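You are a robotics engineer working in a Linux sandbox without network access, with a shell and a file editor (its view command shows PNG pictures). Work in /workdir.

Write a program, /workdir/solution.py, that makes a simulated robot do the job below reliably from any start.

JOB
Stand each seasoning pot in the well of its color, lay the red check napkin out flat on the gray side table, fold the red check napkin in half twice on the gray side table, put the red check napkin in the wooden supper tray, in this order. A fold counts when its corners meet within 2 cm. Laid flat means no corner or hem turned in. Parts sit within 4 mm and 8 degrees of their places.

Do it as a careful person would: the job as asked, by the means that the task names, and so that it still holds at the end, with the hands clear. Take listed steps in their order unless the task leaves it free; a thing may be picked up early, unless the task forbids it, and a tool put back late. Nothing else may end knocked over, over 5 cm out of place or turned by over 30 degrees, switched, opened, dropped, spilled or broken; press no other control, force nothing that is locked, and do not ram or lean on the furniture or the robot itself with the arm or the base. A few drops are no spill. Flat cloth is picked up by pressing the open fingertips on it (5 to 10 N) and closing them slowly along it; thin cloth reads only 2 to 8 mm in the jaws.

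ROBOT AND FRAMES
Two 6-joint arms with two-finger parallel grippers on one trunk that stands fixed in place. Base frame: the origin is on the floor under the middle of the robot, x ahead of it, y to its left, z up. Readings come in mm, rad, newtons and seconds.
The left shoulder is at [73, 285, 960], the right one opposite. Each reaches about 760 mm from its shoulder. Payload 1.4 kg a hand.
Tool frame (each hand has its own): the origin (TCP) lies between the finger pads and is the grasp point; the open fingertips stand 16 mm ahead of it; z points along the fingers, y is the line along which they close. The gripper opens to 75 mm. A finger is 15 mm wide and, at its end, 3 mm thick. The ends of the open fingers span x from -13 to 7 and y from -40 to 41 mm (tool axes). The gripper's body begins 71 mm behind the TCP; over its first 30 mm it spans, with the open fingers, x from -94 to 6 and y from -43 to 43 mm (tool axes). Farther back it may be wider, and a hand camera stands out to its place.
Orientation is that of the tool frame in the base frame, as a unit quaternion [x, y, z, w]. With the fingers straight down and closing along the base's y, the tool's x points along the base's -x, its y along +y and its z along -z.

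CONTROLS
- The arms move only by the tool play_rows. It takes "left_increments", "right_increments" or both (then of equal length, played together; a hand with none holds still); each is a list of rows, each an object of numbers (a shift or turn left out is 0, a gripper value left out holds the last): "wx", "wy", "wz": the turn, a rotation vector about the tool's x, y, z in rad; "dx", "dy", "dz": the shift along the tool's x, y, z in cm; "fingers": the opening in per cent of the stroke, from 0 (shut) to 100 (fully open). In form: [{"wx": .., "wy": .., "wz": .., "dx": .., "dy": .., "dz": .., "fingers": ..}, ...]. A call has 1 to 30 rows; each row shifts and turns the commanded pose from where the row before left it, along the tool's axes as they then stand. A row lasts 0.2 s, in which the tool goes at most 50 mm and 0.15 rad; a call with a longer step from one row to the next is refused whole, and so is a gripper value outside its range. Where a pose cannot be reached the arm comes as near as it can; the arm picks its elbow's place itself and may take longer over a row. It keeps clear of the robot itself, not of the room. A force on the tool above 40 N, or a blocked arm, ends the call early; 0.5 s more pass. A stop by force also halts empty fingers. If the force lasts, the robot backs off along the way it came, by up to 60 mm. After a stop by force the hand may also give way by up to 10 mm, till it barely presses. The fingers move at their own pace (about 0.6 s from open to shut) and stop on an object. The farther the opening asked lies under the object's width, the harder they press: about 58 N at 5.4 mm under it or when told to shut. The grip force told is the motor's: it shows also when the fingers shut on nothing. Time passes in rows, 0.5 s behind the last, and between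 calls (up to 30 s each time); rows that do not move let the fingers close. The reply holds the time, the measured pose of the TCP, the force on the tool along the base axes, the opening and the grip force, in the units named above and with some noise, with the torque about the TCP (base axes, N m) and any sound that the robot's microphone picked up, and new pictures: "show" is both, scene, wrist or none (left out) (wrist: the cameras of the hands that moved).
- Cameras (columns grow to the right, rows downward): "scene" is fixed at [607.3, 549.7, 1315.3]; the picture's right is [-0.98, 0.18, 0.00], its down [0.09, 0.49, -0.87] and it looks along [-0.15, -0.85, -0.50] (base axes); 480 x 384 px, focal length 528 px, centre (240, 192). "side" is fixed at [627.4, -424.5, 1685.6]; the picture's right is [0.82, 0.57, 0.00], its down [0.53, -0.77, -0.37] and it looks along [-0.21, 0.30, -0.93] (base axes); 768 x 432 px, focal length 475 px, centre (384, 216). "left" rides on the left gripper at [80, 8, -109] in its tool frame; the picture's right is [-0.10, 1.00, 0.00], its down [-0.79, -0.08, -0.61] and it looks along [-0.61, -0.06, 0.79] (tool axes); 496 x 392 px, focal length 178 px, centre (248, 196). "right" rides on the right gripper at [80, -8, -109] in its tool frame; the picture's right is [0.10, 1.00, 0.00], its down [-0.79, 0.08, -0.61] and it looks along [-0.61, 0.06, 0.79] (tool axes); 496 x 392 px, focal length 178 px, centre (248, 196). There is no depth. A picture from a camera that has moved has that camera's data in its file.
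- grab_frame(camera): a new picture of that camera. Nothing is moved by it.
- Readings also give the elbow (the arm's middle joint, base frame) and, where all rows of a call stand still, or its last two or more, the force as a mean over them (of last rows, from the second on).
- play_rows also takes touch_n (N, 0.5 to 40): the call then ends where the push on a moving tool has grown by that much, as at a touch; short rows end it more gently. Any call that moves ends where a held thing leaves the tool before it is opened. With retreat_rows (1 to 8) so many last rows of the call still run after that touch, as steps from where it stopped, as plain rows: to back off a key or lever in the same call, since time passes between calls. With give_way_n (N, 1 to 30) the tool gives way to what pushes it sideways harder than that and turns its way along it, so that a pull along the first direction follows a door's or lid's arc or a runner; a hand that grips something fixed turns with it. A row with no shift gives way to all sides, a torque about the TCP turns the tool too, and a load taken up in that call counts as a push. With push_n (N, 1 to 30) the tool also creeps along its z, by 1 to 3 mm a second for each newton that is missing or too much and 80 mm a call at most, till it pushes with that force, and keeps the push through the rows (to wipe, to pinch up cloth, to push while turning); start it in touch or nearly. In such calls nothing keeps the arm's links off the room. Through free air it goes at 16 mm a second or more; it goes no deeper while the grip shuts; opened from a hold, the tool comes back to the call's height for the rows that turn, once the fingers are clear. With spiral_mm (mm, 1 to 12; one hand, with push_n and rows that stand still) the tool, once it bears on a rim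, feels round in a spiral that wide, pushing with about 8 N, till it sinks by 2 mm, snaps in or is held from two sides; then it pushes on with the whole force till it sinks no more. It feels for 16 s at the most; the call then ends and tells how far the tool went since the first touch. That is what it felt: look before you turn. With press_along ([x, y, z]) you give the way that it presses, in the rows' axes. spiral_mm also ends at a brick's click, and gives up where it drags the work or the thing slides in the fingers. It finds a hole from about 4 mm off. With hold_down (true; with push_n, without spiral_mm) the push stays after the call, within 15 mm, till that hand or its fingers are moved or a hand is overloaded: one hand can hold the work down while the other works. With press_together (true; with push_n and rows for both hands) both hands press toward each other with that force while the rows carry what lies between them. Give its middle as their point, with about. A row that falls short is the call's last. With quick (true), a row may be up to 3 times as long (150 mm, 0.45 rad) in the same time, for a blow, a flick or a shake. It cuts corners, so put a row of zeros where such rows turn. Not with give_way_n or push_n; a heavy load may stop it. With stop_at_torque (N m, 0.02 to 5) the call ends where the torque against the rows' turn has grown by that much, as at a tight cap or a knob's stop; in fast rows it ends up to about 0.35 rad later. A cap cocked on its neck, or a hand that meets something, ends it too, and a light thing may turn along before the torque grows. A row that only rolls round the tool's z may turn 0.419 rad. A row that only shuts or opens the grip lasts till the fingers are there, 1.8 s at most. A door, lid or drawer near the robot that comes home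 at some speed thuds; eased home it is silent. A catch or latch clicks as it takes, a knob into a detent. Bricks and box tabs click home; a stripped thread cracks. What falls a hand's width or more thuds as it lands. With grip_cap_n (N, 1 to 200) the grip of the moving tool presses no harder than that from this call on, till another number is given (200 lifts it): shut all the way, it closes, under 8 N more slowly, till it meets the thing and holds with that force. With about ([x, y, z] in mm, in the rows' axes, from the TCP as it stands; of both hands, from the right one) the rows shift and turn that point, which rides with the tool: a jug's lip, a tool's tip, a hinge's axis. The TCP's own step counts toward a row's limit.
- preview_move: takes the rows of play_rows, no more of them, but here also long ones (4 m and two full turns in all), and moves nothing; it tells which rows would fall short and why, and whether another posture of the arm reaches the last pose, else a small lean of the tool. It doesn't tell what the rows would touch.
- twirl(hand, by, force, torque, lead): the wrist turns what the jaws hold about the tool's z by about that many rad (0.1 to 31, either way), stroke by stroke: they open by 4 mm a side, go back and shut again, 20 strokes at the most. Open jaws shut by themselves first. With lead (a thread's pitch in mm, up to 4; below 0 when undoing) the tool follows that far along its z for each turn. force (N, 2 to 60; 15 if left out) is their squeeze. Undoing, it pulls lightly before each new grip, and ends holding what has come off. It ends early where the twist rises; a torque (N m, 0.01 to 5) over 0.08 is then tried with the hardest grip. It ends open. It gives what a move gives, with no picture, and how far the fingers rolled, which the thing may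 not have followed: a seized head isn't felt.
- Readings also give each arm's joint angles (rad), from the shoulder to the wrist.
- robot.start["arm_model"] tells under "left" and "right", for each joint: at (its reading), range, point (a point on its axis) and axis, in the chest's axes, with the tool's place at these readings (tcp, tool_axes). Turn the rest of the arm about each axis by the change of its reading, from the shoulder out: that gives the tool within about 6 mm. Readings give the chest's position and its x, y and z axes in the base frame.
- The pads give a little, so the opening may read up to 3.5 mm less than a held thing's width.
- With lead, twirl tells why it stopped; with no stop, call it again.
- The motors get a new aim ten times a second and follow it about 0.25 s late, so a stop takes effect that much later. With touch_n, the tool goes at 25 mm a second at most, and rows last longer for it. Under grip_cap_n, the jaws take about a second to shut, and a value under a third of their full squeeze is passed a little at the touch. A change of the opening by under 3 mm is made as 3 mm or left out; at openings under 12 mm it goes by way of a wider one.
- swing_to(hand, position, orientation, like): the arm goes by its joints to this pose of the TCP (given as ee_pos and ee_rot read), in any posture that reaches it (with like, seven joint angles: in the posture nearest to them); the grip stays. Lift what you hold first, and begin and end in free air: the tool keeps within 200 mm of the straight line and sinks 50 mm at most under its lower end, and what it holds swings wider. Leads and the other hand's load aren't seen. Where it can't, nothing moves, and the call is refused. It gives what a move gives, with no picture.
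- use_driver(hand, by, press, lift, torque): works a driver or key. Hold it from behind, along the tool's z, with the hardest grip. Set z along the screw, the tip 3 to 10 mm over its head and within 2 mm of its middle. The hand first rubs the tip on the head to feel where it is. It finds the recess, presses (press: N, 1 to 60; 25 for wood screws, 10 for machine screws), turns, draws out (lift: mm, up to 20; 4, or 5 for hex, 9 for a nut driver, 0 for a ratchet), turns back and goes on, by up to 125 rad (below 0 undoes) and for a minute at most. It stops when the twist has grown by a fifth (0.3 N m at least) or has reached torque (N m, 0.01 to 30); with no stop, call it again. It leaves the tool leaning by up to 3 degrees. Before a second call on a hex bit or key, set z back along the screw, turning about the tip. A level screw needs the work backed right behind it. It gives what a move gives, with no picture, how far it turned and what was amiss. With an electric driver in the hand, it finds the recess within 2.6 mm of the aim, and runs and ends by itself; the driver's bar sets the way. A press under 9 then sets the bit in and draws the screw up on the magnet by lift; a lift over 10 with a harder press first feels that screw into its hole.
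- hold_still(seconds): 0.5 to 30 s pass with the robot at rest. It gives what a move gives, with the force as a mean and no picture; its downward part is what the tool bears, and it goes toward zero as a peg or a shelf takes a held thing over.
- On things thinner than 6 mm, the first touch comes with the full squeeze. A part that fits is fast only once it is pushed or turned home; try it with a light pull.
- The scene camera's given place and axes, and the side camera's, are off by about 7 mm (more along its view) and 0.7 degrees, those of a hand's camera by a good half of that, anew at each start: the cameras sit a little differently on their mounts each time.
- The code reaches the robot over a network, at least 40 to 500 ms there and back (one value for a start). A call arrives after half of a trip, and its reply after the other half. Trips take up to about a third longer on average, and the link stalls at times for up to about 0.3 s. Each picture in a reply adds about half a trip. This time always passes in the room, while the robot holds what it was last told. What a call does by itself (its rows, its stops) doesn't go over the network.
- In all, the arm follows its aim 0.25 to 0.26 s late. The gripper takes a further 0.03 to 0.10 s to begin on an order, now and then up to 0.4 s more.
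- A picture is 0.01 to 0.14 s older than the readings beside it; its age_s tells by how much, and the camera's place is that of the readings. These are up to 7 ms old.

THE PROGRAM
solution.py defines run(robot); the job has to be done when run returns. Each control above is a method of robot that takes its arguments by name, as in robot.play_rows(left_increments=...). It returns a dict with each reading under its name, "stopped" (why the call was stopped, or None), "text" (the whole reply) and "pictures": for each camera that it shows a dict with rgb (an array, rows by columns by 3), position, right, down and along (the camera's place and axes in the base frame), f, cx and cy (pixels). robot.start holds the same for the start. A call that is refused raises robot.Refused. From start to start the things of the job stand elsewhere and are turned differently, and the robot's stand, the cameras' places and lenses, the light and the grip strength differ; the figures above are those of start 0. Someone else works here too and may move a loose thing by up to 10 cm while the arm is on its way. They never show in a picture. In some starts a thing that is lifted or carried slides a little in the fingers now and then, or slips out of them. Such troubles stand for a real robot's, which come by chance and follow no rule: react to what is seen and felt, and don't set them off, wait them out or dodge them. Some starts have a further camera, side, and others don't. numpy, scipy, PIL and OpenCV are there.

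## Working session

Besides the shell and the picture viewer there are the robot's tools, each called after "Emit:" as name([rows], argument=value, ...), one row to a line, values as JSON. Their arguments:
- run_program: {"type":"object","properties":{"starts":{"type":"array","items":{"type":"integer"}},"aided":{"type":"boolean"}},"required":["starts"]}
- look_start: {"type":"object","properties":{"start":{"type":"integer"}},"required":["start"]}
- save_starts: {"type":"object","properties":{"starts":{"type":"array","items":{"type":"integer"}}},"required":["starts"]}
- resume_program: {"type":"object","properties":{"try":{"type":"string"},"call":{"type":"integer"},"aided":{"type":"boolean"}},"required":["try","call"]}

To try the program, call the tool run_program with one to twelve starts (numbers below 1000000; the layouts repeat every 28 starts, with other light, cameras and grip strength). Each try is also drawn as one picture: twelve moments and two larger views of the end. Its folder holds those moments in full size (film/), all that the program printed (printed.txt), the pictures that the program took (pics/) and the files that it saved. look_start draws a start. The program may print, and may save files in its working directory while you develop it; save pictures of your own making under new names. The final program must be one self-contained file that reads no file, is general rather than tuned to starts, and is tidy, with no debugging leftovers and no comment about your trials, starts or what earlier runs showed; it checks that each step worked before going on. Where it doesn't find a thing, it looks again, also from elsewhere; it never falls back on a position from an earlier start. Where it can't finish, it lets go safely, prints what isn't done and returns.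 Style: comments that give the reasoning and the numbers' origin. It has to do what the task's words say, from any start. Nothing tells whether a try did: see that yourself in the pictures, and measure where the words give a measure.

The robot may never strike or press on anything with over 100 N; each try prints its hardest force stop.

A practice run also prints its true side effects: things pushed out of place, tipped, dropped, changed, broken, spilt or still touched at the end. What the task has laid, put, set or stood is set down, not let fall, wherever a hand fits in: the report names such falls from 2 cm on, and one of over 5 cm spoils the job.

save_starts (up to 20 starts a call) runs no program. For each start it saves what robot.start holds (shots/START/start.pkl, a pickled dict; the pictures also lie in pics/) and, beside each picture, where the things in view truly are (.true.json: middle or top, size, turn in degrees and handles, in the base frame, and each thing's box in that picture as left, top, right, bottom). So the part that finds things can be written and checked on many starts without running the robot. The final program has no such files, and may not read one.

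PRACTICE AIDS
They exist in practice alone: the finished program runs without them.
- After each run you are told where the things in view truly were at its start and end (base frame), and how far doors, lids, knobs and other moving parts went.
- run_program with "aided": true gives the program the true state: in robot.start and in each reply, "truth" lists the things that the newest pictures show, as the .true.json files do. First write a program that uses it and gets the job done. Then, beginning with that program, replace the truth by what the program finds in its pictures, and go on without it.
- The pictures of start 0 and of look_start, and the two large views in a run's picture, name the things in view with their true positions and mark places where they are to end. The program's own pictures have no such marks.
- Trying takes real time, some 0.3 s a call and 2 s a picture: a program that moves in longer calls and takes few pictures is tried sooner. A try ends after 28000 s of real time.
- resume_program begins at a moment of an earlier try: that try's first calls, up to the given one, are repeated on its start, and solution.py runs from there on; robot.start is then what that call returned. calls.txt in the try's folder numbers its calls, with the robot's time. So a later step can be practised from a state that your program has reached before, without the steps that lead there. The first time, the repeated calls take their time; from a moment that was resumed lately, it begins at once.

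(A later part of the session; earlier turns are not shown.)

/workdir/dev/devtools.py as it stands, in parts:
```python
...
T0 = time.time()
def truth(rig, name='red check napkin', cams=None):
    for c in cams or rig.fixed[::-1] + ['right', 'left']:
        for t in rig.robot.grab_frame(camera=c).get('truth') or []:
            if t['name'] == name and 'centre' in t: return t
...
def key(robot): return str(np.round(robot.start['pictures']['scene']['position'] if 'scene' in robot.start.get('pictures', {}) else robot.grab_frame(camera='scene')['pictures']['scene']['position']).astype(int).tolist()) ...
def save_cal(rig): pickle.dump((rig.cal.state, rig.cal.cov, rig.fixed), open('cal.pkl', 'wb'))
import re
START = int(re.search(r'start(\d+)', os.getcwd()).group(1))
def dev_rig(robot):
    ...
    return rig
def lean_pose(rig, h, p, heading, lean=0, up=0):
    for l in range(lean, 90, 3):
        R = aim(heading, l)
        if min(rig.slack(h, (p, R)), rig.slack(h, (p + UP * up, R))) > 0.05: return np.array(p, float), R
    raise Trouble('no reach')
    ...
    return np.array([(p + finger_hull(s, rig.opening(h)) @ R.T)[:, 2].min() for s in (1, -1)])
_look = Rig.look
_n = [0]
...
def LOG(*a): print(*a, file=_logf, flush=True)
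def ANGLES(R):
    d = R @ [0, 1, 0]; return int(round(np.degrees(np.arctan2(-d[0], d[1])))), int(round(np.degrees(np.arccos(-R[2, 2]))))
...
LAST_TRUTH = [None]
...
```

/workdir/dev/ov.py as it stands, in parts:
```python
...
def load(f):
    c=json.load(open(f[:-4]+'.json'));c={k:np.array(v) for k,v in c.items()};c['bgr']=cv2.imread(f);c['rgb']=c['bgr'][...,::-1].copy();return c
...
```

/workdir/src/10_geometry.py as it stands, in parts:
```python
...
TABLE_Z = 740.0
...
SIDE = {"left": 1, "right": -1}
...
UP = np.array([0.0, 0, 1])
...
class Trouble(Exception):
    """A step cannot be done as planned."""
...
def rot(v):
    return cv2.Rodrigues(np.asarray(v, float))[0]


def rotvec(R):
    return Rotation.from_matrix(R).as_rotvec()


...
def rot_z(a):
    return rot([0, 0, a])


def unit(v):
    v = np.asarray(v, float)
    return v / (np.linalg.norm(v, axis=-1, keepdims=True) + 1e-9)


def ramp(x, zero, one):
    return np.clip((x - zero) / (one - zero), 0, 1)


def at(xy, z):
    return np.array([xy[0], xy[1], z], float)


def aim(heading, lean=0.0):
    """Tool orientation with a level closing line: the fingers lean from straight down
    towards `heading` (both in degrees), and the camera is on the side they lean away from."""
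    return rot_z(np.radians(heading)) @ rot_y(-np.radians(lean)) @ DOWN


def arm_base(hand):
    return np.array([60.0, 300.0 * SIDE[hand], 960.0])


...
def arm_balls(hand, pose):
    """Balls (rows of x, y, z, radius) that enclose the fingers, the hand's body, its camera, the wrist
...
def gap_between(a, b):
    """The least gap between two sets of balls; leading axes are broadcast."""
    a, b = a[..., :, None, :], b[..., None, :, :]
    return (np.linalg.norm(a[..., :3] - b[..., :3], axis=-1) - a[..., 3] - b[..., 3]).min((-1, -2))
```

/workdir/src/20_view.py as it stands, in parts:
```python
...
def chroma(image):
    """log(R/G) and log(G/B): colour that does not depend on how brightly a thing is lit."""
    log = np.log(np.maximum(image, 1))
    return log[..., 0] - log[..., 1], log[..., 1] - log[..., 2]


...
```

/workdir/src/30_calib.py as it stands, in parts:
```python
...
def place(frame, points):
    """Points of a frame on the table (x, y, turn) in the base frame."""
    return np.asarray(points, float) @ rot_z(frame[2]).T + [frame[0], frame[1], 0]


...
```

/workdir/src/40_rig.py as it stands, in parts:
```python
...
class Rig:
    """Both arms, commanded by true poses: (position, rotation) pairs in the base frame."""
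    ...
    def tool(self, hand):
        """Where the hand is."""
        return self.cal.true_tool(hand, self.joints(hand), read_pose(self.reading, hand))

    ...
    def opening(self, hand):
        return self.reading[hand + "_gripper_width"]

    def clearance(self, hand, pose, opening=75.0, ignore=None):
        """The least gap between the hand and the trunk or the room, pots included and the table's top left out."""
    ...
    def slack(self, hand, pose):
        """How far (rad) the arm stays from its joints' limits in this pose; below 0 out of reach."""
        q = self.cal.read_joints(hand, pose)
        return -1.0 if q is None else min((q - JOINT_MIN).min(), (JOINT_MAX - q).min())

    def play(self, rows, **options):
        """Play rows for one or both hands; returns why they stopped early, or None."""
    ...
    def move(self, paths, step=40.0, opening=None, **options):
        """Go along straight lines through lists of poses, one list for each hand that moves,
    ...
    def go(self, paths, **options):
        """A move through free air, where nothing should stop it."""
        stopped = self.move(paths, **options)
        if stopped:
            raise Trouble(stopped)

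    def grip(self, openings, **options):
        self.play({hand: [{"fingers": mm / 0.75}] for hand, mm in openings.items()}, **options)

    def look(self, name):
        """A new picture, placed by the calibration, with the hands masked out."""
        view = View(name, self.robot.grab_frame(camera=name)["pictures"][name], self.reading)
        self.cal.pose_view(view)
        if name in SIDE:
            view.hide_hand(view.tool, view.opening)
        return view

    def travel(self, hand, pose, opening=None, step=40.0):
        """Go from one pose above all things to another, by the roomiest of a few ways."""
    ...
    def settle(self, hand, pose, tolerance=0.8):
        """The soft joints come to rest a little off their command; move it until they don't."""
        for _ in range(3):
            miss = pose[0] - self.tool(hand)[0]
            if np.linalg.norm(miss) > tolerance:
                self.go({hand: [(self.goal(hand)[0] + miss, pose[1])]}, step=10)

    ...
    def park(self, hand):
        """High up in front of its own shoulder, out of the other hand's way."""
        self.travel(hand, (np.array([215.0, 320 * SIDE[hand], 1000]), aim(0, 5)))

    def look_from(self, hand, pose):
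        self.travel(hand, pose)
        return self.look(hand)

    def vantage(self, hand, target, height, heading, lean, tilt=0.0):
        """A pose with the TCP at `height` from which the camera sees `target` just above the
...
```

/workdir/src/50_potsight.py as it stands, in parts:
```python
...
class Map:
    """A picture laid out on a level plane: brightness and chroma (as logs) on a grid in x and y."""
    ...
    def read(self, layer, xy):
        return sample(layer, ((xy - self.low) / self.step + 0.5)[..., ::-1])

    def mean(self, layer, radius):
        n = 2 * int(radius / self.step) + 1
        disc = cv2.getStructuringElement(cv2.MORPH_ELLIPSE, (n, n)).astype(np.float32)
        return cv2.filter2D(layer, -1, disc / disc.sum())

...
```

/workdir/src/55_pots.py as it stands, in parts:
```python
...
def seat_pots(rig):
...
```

View /workdir/v.png

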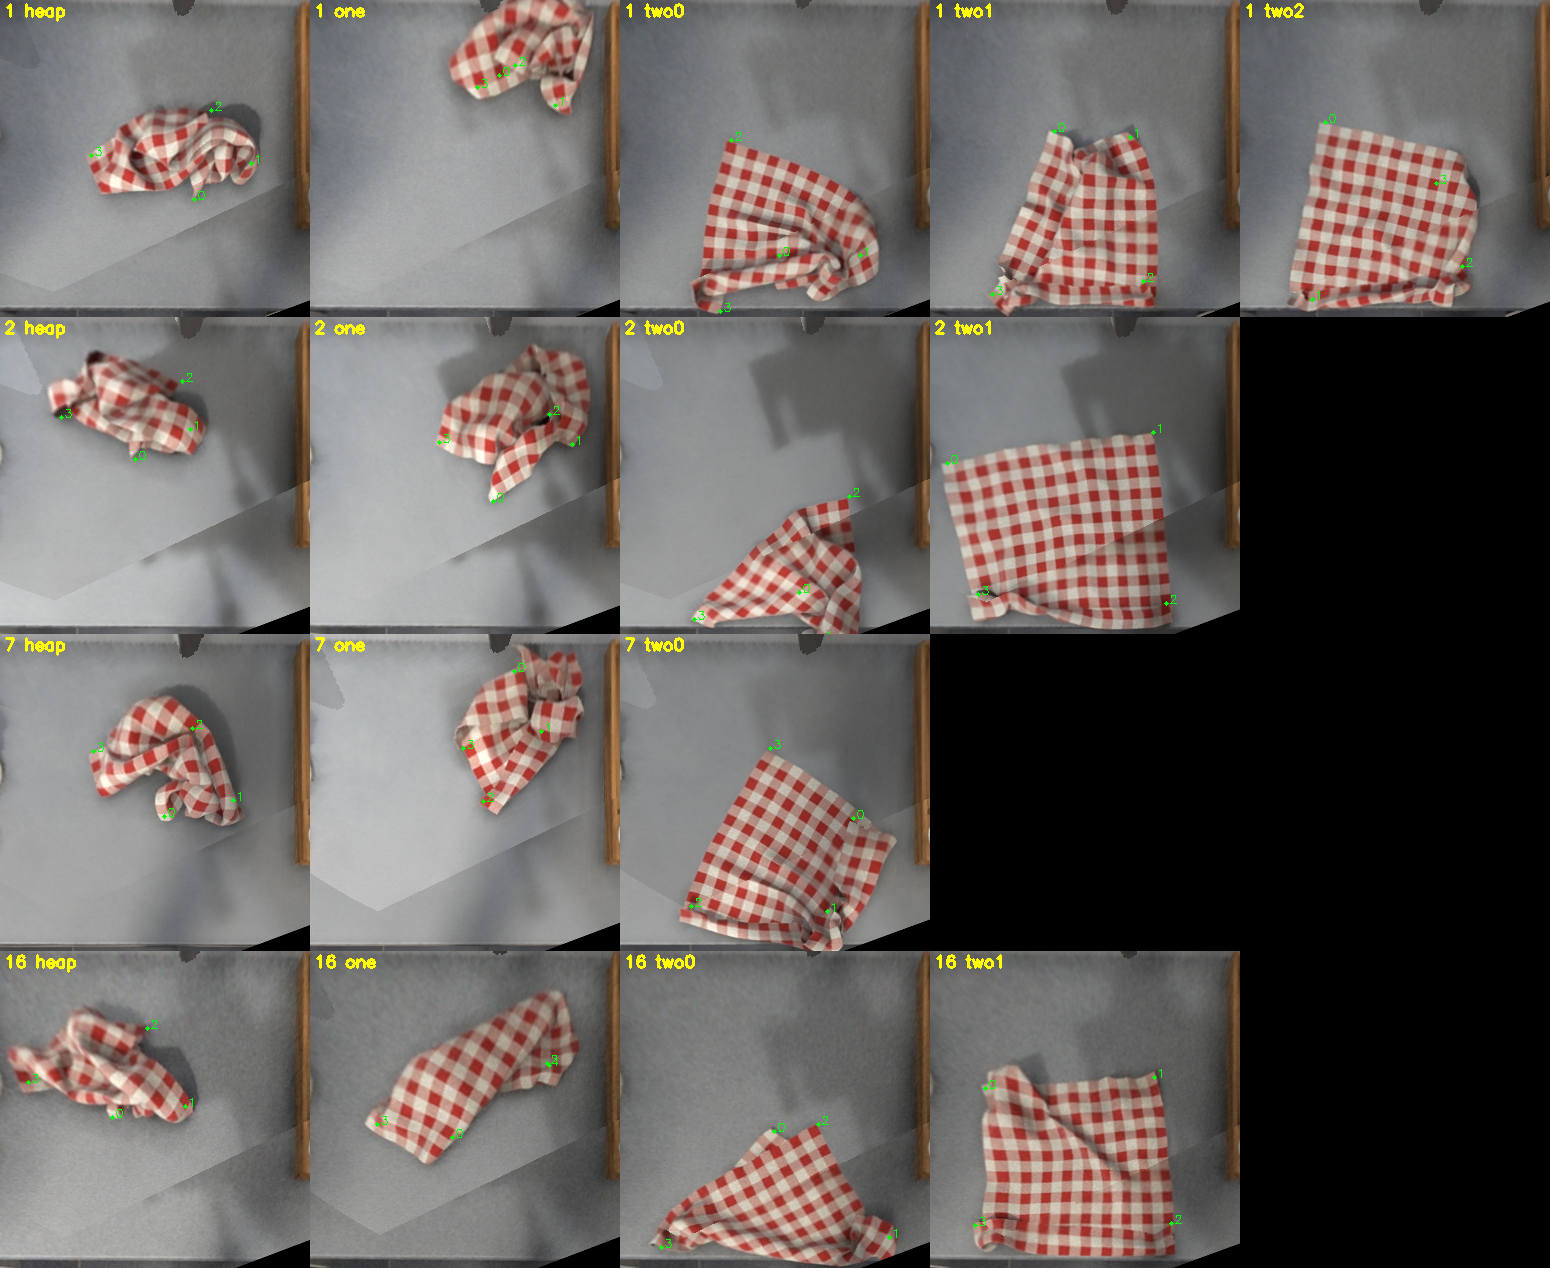

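```bash
cd /workdir && cat > src/70_clothmoves.py <<'EOF'


# ------------------------------------------------------------- handling cloth
TIP = np.array([6.0, 0, 16])   # the end of the fingers' edge that touches first when the hand leans
CLOTH_Z = TABLE_Z + 3


def wrap(degrees):
    return (degrees + 180) % 360 - 180


def towards(degrees):
    return np.array([np.cos(np.radians(degrees)), np.sin(np.radians(degrees)), 0])


def bearing(d):
    return np.degrees(np.arctan2(d[1], d[0]))


def tip(rig, hand):
    p, R = rig.tool(hand)
    return p + R @ TIP


def tip_pose(point, R):
    return point - R @ TIP, R


def outward(hand, point):
    return unit(at(point - arm_base(hand), 0))


def reaching(rig, hand, point, R):
    """The pose with the fingertips at `point`, leaning away from the shoulder as far as it must."""
    axis = np.cross(outward(hand, point), UP)
    for angle in np.radians(np.arange(0, 76, 3)):
        pose = tip_pose(point, rot(angle * axis) @ R)
        if rig.slack(hand, pose) > 0.06:
            return pose
    raise Trouble(f"the {hand} hand does not reach {point.round()}")


def pinch_poses(rig, hand, point, ridge, tolerance, opening):
    """Costs and orientations for a pinch that raises a ridge along this bearing, or nearly so."""
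    found = []
    for twist in range(-tolerance, tolerance + 1, 8):
        for heading in wrap(ridge + twist + np.array([0, 180])):
            off = abs(wrap(heading - bearing(outward(hand, point))))
            for lean in range(4, 49, 7) if off < 125 else ():
                p, R = tip_pose(at(point, CLOTH_Z), aim(heading, lean))
                if (min(rig.slack(hand, (p, R)), rig.slack(hand, (p + 45 * UP, R))) > 0.08
                        and rig.clearance(hand, (p, R), opening) > 4):
                    found.append((abs(twist) + 0.5 * abs(lean - 11) + 0.15 * off, R))
    return found


def plan_pinches(rig, points, ridge, tolerance, opening):
    """Cost and orientations for pinches of both hands at once, with the arms clear of each other."""
    choices = [pinch_poses(rig, hand, points[hand], ridge, tolerance, opening) for hand in SIDE]
    if not all(choices):
        return None
    left, right = (np.array([arm_balls(hand, tip_pose(at(points[hand], CLOTH_Z), R)) for _, R in found])
                   for hand, found in zip(SIDE, choices))
    gap = gap_between(left[:, None], right[None])
    cost = np.add.outer(*[[c for c, _ in found] for found in choices]) + np.maximum(20 - gap, 0)
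    cost[gap < -5] = np.inf
    best = np.unravel_index(cost.argmin(), cost.shape)
    if np.isinf(cost[best]):
        return None
    return cost[best], {hand: found[i][1] for hand, found, i in zip(SIDE, choices, best)}


def press_way(hand, point, R):
    """Leaning fingers skid outwards under a push straight down; a push that leans back as much doesn't."""
    out = outward(hand, point)
    return unit(-UP - out * np.tan(0.8 * np.arcsin(R[:, 2] @ out)))


def press_cloth(rig, hand, rows, newtons):
    R = rig.tool(hand)[1]
    way = press_way(hand, tip(rig, hand), R)
    rig.play({hand: rows}, push_n=-newtons * way[2], press_along=(way @ R).tolist())


def holds_cloth(rig, hand):
    return rig.opening(hand) > 0.4   # empty fingers read 0, one thickness about 1


def pinch(rig, hand, point, R, opening, newtons=6.0):
    """Press the open fingertips on the cloth, shut them and lift a little. True if they hold it."""
    point = at(point, CLOTH_Z)
    way = press_way(hand, point, R)
    near = tip_pose(point + 5 * way / way[2], R)
    rig.travel(hand, reaching(rig, hand, at(point - 40 * R[:, 2], 840), R), opening=opening)
    rig.go({hand: [(near[0] + 40 * UP, R)]})
    rig.go({hand: [near]}, step=12)
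    rig.settle(hand, near, 1.5)
    press_cloth(rig, hand, [{}] * 5, newtons)
    LOG('   pressed', hand, point[:2], ANGLES(R), tip(rig, hand) - point)
    press_cloth(rig, hand, [{"fingers": f} for f in np.linspace(opening / 0.75, 0, int(opening / 11) + 1)[1:]], newtons)
    rig.move({hand: [reaching(rig, hand, tip(rig, hand) + 8 * UP, R)]}, step=10)
    LOG('   pinched', tip(rig, hand) - point, 'w', rig.opening(hand), 't', rig.reading['t'])
    return holds_cloth(rig, hand)


def span(rig):
    return np.linalg.norm(tip(rig, "left") - tip(rig, "right"))


def pair_poses(rig, middle, line, width, turns):
    """Both hands on a level line of this bearing (from the right hand to the left one), with
    their orientations `turns` given for a line along y."""
    return {hand: reaching(rig, hand, middle + SIDE[hand] * width / 2 * towards(line),
                           rot_z(np.radians(line - 90)) @ turns[hand]) for hand in SIDE}


def as_paths(pairs):
    return {hand: [pair[hand] for pair in pairs] for hand in SIDE}


def blend(a, b, t):
    return {hand: a[hand] @ rot(t * rotvec(a[hand].T @ b[hand])) for hand in SIDE}


def pull_taut(rig, middle, line, turns, most):
    """Move the hands apart until they lag, which they do by 1 mm for each newton. Returns their span."""
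    width = span(rig)
    while width < most and width - span(rig) < 7:
        width += 12
        rig.go(as_paths([pair_poses(rig, middle, line, width, turns)]), step=12)
    LOG('   taut', round(width), round(span(rig)), rig.opening('left'), rig.opening('right'))
    return span(rig) - 3


def unpinch(rig, hand, opening, away):
    """The pinch in reverse, which irons its ridge out. The finger towards `away` does all the moving."""
    R = rig.tool(hand)[1]
    press_cloth(rig, hand, [{}] * 4, 5)
    step = 0.1 * opening / 2 / 3 * np.sign(R[:, 1] @ away)
    press_cloth(rig, hand, [{"fingers": f, "dy": step} for f in np.linspace(0, opening / 0.75, 4)[1:]], 5)


def withdraw(rig, hands):
    """Draw open fingers back along themselves, then up."""
    paths = {}
    for hand in hands:
        R = rig.tool(hand)[1]
        back = tip(rig, hand) - 25 * R[:, 2] + 10 * UP
        paths[hand] = [reaching(rig, hand, back, R), reaching(rig, hand, at(back, 850), R)]
    rig.go(paths, step=20)
EOF
cat > dev/cloth2.py <<'EOF'


def W(rig, x, y, z): return place(rig.room, [x, y, z])
def NAP(rig, tag=''):
    t = {t['name']: t for t in LAST_TRUTH[0] or [] if 'centre' in t}.get('red check napkin')
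    if t is None: LOG('   NAP', tag, None); return
    c = np.array(t['own_corners'], float); rig.corners = c
    LOG('NAP', tag, 'view', _n[0], (c - at(rig.room, 0)).round().astype(int).tolist(), t.get('lies_open'), t.get('top_z'), 'sides', np.linalg.norm(c - np.roll(c, 1, 0), axis=1).round().astype(int).tolist(), 't', rig.reading['t'], 'real', round(time.time() - T0))
    return c
def survey(rig, tag=''):
    rig.park('left'); rig.grip({'right': 75})
    views = [rig.look_from('right', rig.vantage('right', W(rig, x, y, 740), z, hd, 0)) for x, y, z, hd in ((-120, 330, 990, 15), (30, 330, 960, 20))]
    c = NAP(rig, tag); rig.park('right'); return c + [3, 0, 0]
def spread(rig, points, lead, y=313, iron=True, opening=40, tol=32, xe=None):
    line = bearing(points['left'] - points['right']); width = np.linalg.norm((points['left'] - points['right'])[:2])
    cost, Rs = plan_pinches(rig, points, line - 90, tol, opening)
    for h in SIDE: pinch(rig, h, points[h], Rs[h], opening)
    turns = {h: rot_z(np.radians(90 - line)) @ Rs[h] for h in SIDE}
    xe = xe or (50 if lead > 0 else -222)
    m0 = (tip(rig, 'left') + tip(rig, 'right')) / 2; top = W(rig, -200 if lead > 0 else 20, y, 1040)
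    free = {h: aim(-12 * SIDE[h], 11) for h in SIDE}
    pairs = [pair_poses(rig, at(m0 + s * (top - m0), m0[2] + t * (top[2] - m0[2])), line + s * wrap(90 - line), width, blend(turns, free, s))
             for t in np.linspace(0, 1, 9)[1:] for s in [ramp(t, .25, 1)]]
    rig.go(as_paths(pairs), step=25)
    width = pull_taut(rig, top, 90, free, 330); rig.look('scene'); NAP(rig, 'taut')
    end = W(rig, xe, y, CLOTH_Z); pts = {h: end + SIDE[h] * width / 2 * towards(90) for h in SIDE}
    cost, Re = plan_pinches(rig, pts, 0, 40, opening)
    prof = ((-290 if lead > 0 else -260, 295), (-235, 262), (-170, 222), (-100, 150), (-35, 55), (-8, 20), (0, 8))
    rig.go(as_paths([pair_poses(rig, end + [lead * s, 0, z], 90, width, blend(free, Re, ramp(z, 220, 50))) for s, z in prof]), step=15)
    rig.look('scene'); NAP(rig, 'low')
    if iron:
        rig.go(as_paths([pair_poses(rig, end + [0, 0, 4], 90, width, Re)]), step=15)
        for h in SIDE: rig.look(h); unpinch(rig, h, opening - 4, SIDE[h] * towards(90)); rig.look(h)
    else:
        rig.grip({h: 36 for h in SIDE})
    withdraw(rig, SIDE)
def hem_points(c, i, j, side=55, hem=13):
    """left and right grasp points on hem i-j"""
    out = []
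    for a, b in ((i, j), (j, i)):
        k = (2 * a - b) % 4; u = unit(at(c[b] - c[a], 0)); v = np.cross(UP, u); v *= np.sign(v @ (c[k] - c[a]))
        out.append(at(c[a], 743) + side * u + hem * v)
    out.sort(key=lambda p: -p[1]); return dict(zip(SIDE, out))
EOF
cat > dev/e18.py <<'EOF'
def run(robot):
    rig = dev_rig(robot)
    rig.look('scene'); c = NAP(rig, 'start') + [3, 0, 0]
    spread(rig, hem_points(c, 0, 1), +1); c = survey(rig, 'far')
    spread(rig, hem_points(c, 2, 3), -1); c = survey(rig, 'near')
    print(open('log.txt').read())
EOF
python3 dev/build.py dev/devtools.py dev/cloth2.py dev/e18.py; cat dev/build.py
```

```text
import glob,sys
files=sorted(glob.glob('/workdir/src/[0-8]*.py'))+(sys.argv[1:] or ['/workdir/src/90_run.py'])
open('/workdir/solution.py','w').write(''.join(open(f).read() for f in files))
```

Emit:
resume_program(try="023_start2", call=194, aided=true)

```text
start 2: the program crashed; ended at 312 s after 1 calls; force stops 0; side effects: none; picture: runs/037_start2/film.png
truly, at the start (base frame, mm): white seasoning pot middle [329.0, -428.0, 768.0], turned -112.0 degrees; black seasoning pot middle [310.0, -197.0, 768.0], turned -134.0 degrees; red seasoning pot middle [338.0, -493.0, 768.0], turned 104.0 degrees; green seasoning pot middle [311.0, -328.0, 768.0], turned 124.0 degrees; red check napkin middle [563.0, -46.0, 759.0], its own corners [[503.0, -40.0, 743.0], [545.0, -116.0, 741.0], [611.0, -105.0, 741.0], [561.0, 63.0, 741.0]], 21% lying open; gray side table top [485.0, 65.0, 740.0], turned -90.0 degrees; wooden supper tray top [557.0, -380.0, 745.0], turned -90.0 degrees; wooden supper tray middle [530.0, -380.0, 752.0], turned -90.0 degrees; piston ring middle [420.0, 170.0, 744.0], turned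 -90.0 degrees; roll of ground lamb middle [510.0, 167.0, 777.0], turned -90.0 degrees; small ceramic coaster middle [510.0, 167.0, 743.0], turned 0.0 degrees; piston middle [425.0, 255.0, 757.0], turned -90.0 degrees; hand wheel middle [347.0, 285.0, 747.0], turned -90.0 degrees; stuffer barrel middle [510.0, 249.0, 782.0], turned -90.0 degrees
truly, at the end (base frame, mm): white seasoning pot middle [420.0, -299.0, 774.0], turned -112.0 degrees; black seasoning pot middle [419.0, -353.0, 774.0], turned -135.0 degrees; red seasoning pot middle [418.0, -407.0, 774.0], turned 178.0 degrees; green seasoning pot middle [420.0, -461.0, 774.0], turned 123.0 degrees; red check napkin middle [387.0, -42.0, 744.0], its own corners [[497.0, 123.0, 741.0], [540.0, -162.0, 746.0], [303.0, -181.0, 768.0], [315.0, 80.0, 745.0]], 80% lying open; gray side table top [485.0, 65.0, 740.0], turned -90.0 degrees; wooden supper tray top [557.0, -380.0, 745.0], turned -90.0 degrees; hand wheel middle [347.0, 285.0, 747.0], turned -90.0 degrees; stuffing nozzle middle [350.0, 382.0, 750.0], turned 0.0 degrees; spindle middle [355.0, 490.0, 784.0], turned 0.0 degrees; spindle holder middle [355.0, 490.0, 755.0], turned -90.0 degrees; piston middle [425.0, 255.0, 757.0], turned -90.0 degrees; piston ring middle [420.0, 170.0, 744.0], turned -90.0 degrees; stuffer base middle [473.0, 385.0, 820.0], turned -90.0 degrees; brass nut middle [333.0, 557.0, 747.0], turned 0.0 degrees; stuffer barrel middle [510.0, 249.0, 782.0], turned -90.0 degrees
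Traceback (most recent call last):
  File "solution.py", line 1318, in run
    spread(rig, hem_points(c, 0, 1), +1); c = survey(rig, 'far')
    ~~~~~~^^^^^^^^^^^^^^^^^^^^^^^^^^^^^^
  File "solution.py", line 1288, in spread
    for h in SIDE: pinch(rig, h, points[h], Rs[h], opening)
                   ~~~~~^^^^^^^^^^^^^^^^^^^^^^^^^^^^^^^^^^^
  File "solution.py", line 1226, in pinch
    p, R = lean_pose(rig, h, p, heading, lean, 50)
           ~~~~~~~~~^^^^^^^^^^^^^^^^^^^^^^^^^^^^^^
  File "solution.py", line 1222, in lean_pose
    R = aim(heading, l)
  File "solution.py", line 73, in aim
    return rot_z(np.radians(heading)) @ rot_y(-np.radians(lean)) @ DOWN
           ~~~~~^^^^^^^^^^^^^^^^^^^^^
  File "solution.py", line 54, in rot_z
    return rot([0, 0, a])
  File "solution.py", line 38, in rot
    return cv2.Rodrigues(np.asarray(v, float))[0]
                         ~~~~~~~~~~^^^^^^^^^^
ValueError: setting an array element with a sequence. The requested array has an inhomogeneous shape after 1 dimensions. The detected shape was (3,) + inhomogeneous part.
```

```bash
cd /workdir && python3 - <<'EOF'
import re
p='dev/devtools.py';s=open(p).read()
a=s.index('def truth(rig');b=s.index('def save_cal');s=s[:a]+s[b:]
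a=s.index('def lean_pose');b=s.index('_look = Rig.look');s=s[:a]+s[b:]
open(p,'w').write(s)
EOF
python3 dev/build.py dev/devtools.py dev/cloth2.py dev/e18.py
```

```text
(no output)
```

Emit:
resume_program(try="023_start2", call=194, aided=true)

```text
start 2: the program ran to its end; ended at 442 s after 76 calls; force stops 0; side effects: none; picture: runs/038_start2/film.png
truly, at the start (base frame, mm): white seasoning pot middle [329.0, -428.0, 768.0], turned -112.0 degrees; black seasoning pot middle [310.0, -197.0, 768.0], turned -134.0 degrees; red seasoning pot middle [338.0, -493.0, 768.0], turned 104.0 degrees; green seasoning pot middle [311.0, -328.0, 768.0], turned 124.0 degrees; red check napkin middle [563.0, -46.0, 759.0], its own corners [[503.0, -40.0, 743.0], [545.0, -116.0, 741.0], [611.0, -105.0, 741.0], [561.0, 63.0, 741.0]], 21% lying open; gray side table top [485.0, 65.0, 740.0], turned -90.0 degrees; wooden supper tray top [557.0, -380.0, 745.0], turned -90.0 degrees; wooden supper tray middle [530.0, -380.0, 752.0], turned -90.0 degrees; piston ring middle [420.0, 170.0, 744.0], turned -90.0 degrees; roll of ground lamb middle [510.0, 167.0, 777.0], turned -90.0 degrees; small ceramic coaster middle [510.0, 167.0, 743.0], turned 0.0 degrees; piston middle [425.0, 255.0, 757.0], turned -90.0 degrees; hand wheel middle [347.0, 285.0, 747.0], turned -90.0 degrees; stuffer barrel middle [510.0, 249.0, 782.0], turned -90.0 degrees
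truly, at the end (base frame, mm): white seasoning pot middle [420.0, -299.0, 774.0], turned -112.0 degrees; black seasoning pot middle [419.0, -353.0, 774.0], turned -135.0 degrees; red seasoning pot middle [418.0, -407.0, 774.0], turned 178.0 degrees; green seasoning pot middle [420.0, -461.0, 774.0], turned 123.0 degrees; red check napkin middle [401.0, -55.0, 746.0], its own corners [[505.0, 82.0, 741.0], [500.0, -183.0, 747.0], [274.0, -196.0, 740.0], [315.0, 89.0, 760.0]], 70% lying open; gray side table top [485.0, 65.0, 740.0], turned -90.0 degrees; wooden supper tray top [557.0, -380.0, 745.0], turned -90.0 degrees; hand wheel middle [347.0, 285.0, 747.0], turned -90.0 degrees; stuffing nozzle middle [350.0, 382.0, 750.0], turned 0.0 degrees; spindle holder middle [355.0, 490.0, 755.0], turned -90.0 degrees; piston middle [425.0, 255.0, 757.0], turned -90.0 degrees; piston ring middle [420.0, 170.0, 744.0], turned -90.0 degrees; stuffer base middle [473.0, 385.0, 820.0], turned -90.0 degrees; stuffer barrel middle [510.0, 249.0, 782.0], turned -90.0 degrees; wooden supper tray middle [530.0, -380.0, 752.0], turned -90.0 degrees; roll of ground lamb middle [510.0, 167.0, 777.0], turned -90.0 degrees
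NAP start view 1 [[-37, 505, 741], [6, 220, 746], [-231, 201, 768], [-219, 462, 745]] 0.8 771.0 sides [187, 288, 239, 262] t 311.7 real 1
   pressed left [495.4  66.7] (9, 11) [ 0.   1.3 -4.3]
   pinched [-1.2  1.7 -2. ] w 1.6 t 324.0
   pressed right [ 521.9 -109.6] (9, 11) [0.  0.3 0.9]
   pinched [-0.9  4.5  3.8] w 1.3 t 340.2
   taut 199 184 1.6 1.3
NAP taut view 2 [[-166, 415, 1034], [-164, 247, 1017], [-206, 181, 756], [-221, 459, 772]] 0.11 1047.0 sides [271, 169, 272, 279] t 346.2 real 43
NAP low view 3 [[79, 420, 758], [76, 192, 741], [-219, 171, 741], [-197, 460, 758]] 0.9 764.0 sides [279, 229, 296, 290] t 355.0 real 54
NAP far view 9 [[77, 449, 741], [75, 169, 749], [-218, 171, 741], [-198, 459, 757]] 0.94 757.0 sides [276, 280, 293, 289] t 375.1 real 78
   pressed left [348.2  21.2] (-4, 11) [ 0.7  0.7 -3.4]
   pinched [0.  1.1 0.6] w 1.6 t 395.1
   pressed right [ 335.8 -157. ] (-4, 11) [-0.  -0.  -1.6]
   pinched [1.5 3.7 3.1] w 1.9 t 407.3
   taut 187 178 1.9 1.9
NAP taut view 10 [[43, 456, 836], [60, 197, 839], [13, 205, 1023], [15, 442, 1029]] 0.21 1064.0 sides [196, 260, 190, 237] t 413.2 real 125
NAP low view 11 [[-29, 464, 741], [-34, 199, 747], [-234, 204, 741], [-230, 440, 758]] 0.63 773.0 sides [203, 265, 200, 237] t 420.4 real 140
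NAP near view 17 [[-29, 464, 741], [-34, 199, 747], [-260, 186, 740], [-219, 471, 760]] 0.7 773.0 sides [191, 265, 226, 289] t 439.0 real 169
```

```bash
cd /workdir/dev && python3 pv.py 038_start2 4,5,6,7,o9,10,11,o17
```

```text
(no output)
```

View /workdir/v.png

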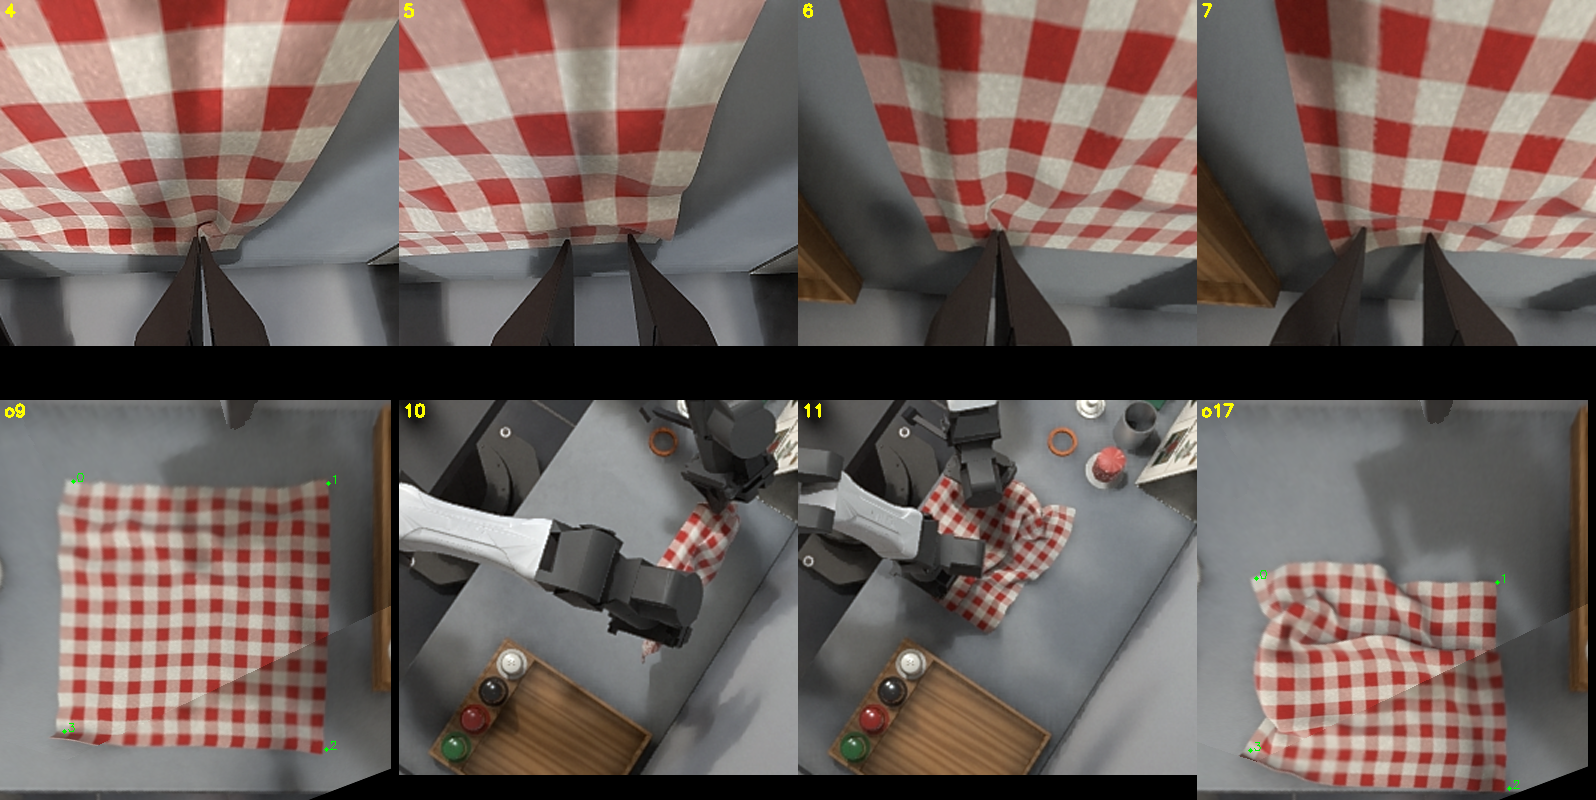

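```bash
cd /workdir && cat > src/60_clothsight.py <<'EOF'


# ---------------------------------------------------------- seeing the napkin
CHECK = 18.6   # the napkin has 16 by 16 checks: red where two stripes cross, pink on one, white on none


def disc(pixels):
    return cv2.getStructuringElement(cv2.MORPH_ELLIPSE, (pixels, pixels))


class Sight:
    """A level region seen from above, each point of it in the view that shows it best."""

    def __init__(self, views, low, high, z):
        planes = [Map(view, low, high, z, 1.5) for view in views]
        self.plane, self.xy = planes[0], planes[0].xy
        merit = np.array([cv2.erode(plane.seen, disc(5)) / (1 + (plane.lean(self.xy) ** 2).sum(2)) for plane in planes])
        best = merit.argmax(0)[None, ..., None]
        self.rgb = np.take_along_axis(np.array([plane.rgb for plane in planes]), best, 0)[0]
        self.seen = (merit.max(0) > 0).astype(np.float32)
        u, v = chroma(cv2.GaussianBlur(self.rgb, (0, 0), 0.7))
        tinted = (u > 0.22) & (v < 0.28) & (self.seen > 0)   # wood is yellower
        closed = cv2.morphologyEx(np.pad(tinted, 20).astype(np.uint8), cv2.MORPH_CLOSE, disc(19))[20:-20, 20:-20]
        count, labels, stats, _ = cv2.connectedComponentsWithStats(cv2.morphologyEx(closed, cv2.MORPH_OPEN, disc(5)))
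        self.cloth = (labels == 1 + stats[1:, 4].argmax() if count > 1 else labels > 0).astype(np.float32)
        self.points = self.xy[self.cloth > 0]
        self.area = len(self.points) * 1.5 ** 2
        # The number of stripes at each point. Red has u near 1.3, and pink a third of that.
        red = np.percentile(u[self.cloth > 0], 88) if self.area else 1.3
        self.stripes = (np.interp(u / red, [0.06, 0.33, 0.9], [0, 1, 2]) * tinted.any() * (v < 0.35) * self.seen).astype(np.float32)

    def read(self, layer, xy):
        return self.plane.read(layer, np.asarray(xy)[..., :2])
EOF
cat >> dev/cloth2.py <<'EOF'
def survey(rig, tag=''):
    rig.park('left'); rig.grip({'right': 75})
    views = [rig.look_from('right', rig.vantage('right', W(rig, x, y, 740), z, hd, 0)) for x, y, z, hd in ((-150, 320, 960, 5), (-40, 330, 960, 10), (70, 330, 950, 15))]
    c = NAP(rig, tag); rig.park('right')
    rig.sight = Sight(views, W(rig, -290, 100, 0), W(rig, 164, 520, 0), 742)
    return c + [3, 0, 0]
def heap_points(P):
    m = P.mean(0); best = None
    for a in range(30, 151, 10):
        d = towards(a)[:2]; s = P @ d
        ends = {h: P[(SIDE[h] * s > (SIDE[h] * s).max() - 50) & (SIDE[h] * s < (SIDE[h] * s).max() - 12)].mean(0) for h in SIDE}
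        yield np.linalg.norm(ends['left'] - ends['right']), {h: at(ends[h], 743) for h in SIDE}
def heap_op(rig):
    plans = []
    for width, pts in sorted(heap_points(rig.sight.points), key=lambda x: -x[0])[:8:2]:
        line = bearing(pts['left'] - pts['right'])
        p = plan_pinches(rig, pts, line, 88, 48)
        if p: plans.append((p[0] * .2 - width, width, line, pts, p[1]))
    if not plans: LOG('no plan'); return False
    _, width, line, pts, Rs = min(plans, key=lambda p: p[0]); y = 313
    for h in SIDE: pinch(rig, h, pts[h], Rs[h], 48)
    turns = {h: rot_z(np.radians(90 - line)) @ Rs[h] for h in SIDE}
    m0 = (tip(rig, 'left') + tip(rig, 'right')) / 2; top = W(rig, 40, y, 1040)
    pairs = [pair_poses(rig, at(m0 + s * (top - m0), m0[2] + t * (top[2] - m0[2])), line + s * wrap(90 - line), width, turns)
             for t in np.linspace(0, 1, 9)[1:] for s in [ramp(t, .25, 1)]]
    LOG('   gaps', [round(gap_between(arm_balls('left', p['left']), arm_balls('right', p['right']))) for p in pairs])
    rig.go(as_paths(pairs), step=25)
    width = pull_taut(rig, top, 90, turns, 340); rig.look('scene'); NAP(rig, 'taut')
    end = W(rig, -215, y, CLOTH_Z); pts = {h: end + SIDE[h] * width / 2 * towards(90) for h in SIDE}
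    prof = ((285, 285), (265, 235), (215, 195), (130, 150), (45, 65), (10, 25), (0, 10))
    Re = {h: aim(-55 * SIDE[h], 11) for h in SIDE}
    rig.go(as_paths([pair_poses(rig, end + [s, 0, z], 90, width, blend(turns, Re, ramp(z, 260, 100))) for s, z in prof]), step=15)
    rig.grip({h: 36 for h in SIDE}); withdraw(rig, SIDE); return True
EOF
cat > dev/e19.py <<'EOF'
def run(robot):
    rig = dev_rig(robot)
    if robot.start['t'] == 0:
        seat_pots(rig); rig.park('right')
        pickle.dump((rig.cal.state, rig.cal.cov, rig.fixed), open(f'/workdir/cache/{START}.pkl', 'wb'))
    rig.handled = None; rig.grip({'right': 75}, grip_cap_n=200)
    LOG('CLOTH')
    survey(rig, 'heap')
    if heap_op(rig): survey(rig, 'op1')
    print(open('log.txt').read().split('CLOTH')[1])
EOF
python3 dev/build.py dev/devtools.py dev/cloth2.py dev/e19.py; python3 - <<'EOF'
import json,glob
for i in range(28):
    th={}
    for f in glob.glob(f'/workdir/shots/{i}/pics/*.true.json'):
        for t in json.load(open(f))['things']:
            if 'centre' in t: th[t['name']]=t
    n=th.get('red check napkin');t=th.get('wooden supper tray')
    if n and t: print(i,t['centre'][:2],[[round(c[0]-t['centre'][0]),round(c[1]-t['centre'][1])] for c in n['own_corners']],n['lies_open'])
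EOF
```

```text
0 [580.0, -380.0] [[-52, 335], [6, 274], [46, 311], [2, 453]] 0.19
1 [530.0, -330.0] [[-107, 257], [-58, 177], [16, 233], [-47, 400]] 0.24
2 [530.0, -380.0] [[-27, 340], [15, 264], [81, 275], [31, 443]] 0.21
3 [530.0, -330.0] [[-131, 334], [-83, 260], [-29, 291], [-96, 462]] 0.19
4 [580.0, -380.0] [[-55, 310], [24, 267], [48, 314], [-83, 476]] 0.22
5 [530.0, -380.0] [[-109, 333], [-49, 269], [11, 330], [-44, 478]] 0.23
6 [480.0, -330.0] [[-103, 357], [-69, 265], [-24, 288], [-21, 464]] 0.21
7 [530.0, -430.0] [[-84, 300], [-61, 203], [39, 261], [7, 398]] 0.22
8 [580.0, -380.0] [[-19, 367], [5, 272], [66, 287], [43, 466]] 0.2
9 [530.0, -480.0] [[-48, 291], [16, 223], [67, 265], [-5, 445]] 0.24
10 [530.0, -430.0] [[-71, 315], [-16, 246], [45, 287], [-38, 456]] 0.24
11 [530.0, -380.0] [[-68, 257], [-9, 194], [44, 242], [-14, 407]] 0.23
12 [530.0, -380.0] [[-113, 298], [-59, 237], [-16, 267], [-74, 456]] 0.21
13 [530.0, -380.0] [[-27, 349], [23, 280], [64, 327], [-30, 479]] 0.23
14 [530.0, -430.0] [[-29, 362], [-2, 261], [132, 315], [41, 464]] 0.28
15 [530.0, -430.0] [[-52, 307], [14, 253], [55, 295], [-12, 470]] 0.23
16 [580.0, -380.0] [[-62, 370], [-50, 268], [60, 321], [-13, 486]] 0.24
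17 [530.0, -330.0] [[-104, 269], [-34, 230], [5, 309], [-110, 409]] 0.18
18 [530.0, -480.0] [[-82, 257], [-20, 186], [31, 226], [-59, 397]] 0.18
19 [530.0, -430.0] [[-76, 272], [-10, 218], [43, 272], [-44, 423]] 0.2
20 [530.0, -380.0] [[-94, 352], [-74, 274], [-11, 281], [-28, 474]] 0.21
21 [530.0, -430.0] [[-101, 326], [-74, 253], [3, 272], [-8, 455]] 0.24
22 [530.0, -380.0] [[-71, 288], [-37, 215], [36, 241], [8, 433]] 0.24
23 [530.0, -330.0] [[-40, 352], [-26, 257], [108, 314], [38, 458]] 0.25
24 [580.0, -330.0] [[-109, 349], [-50, 281], [0, 307], [-75, 498]] 0.23
25 [580.0, -480.0] [[-81, 281], [-14, 228], [41, 285], [-32, 430]] 0.23
26 [530.0, -480.0] [[-27, 277], [-19, 195], [65, 217], [59, 393]] 0.23
27 [530.0, -380.0] [[-51, 359], [-24, 279], [37, 289], [4, 481]] 0.2
```

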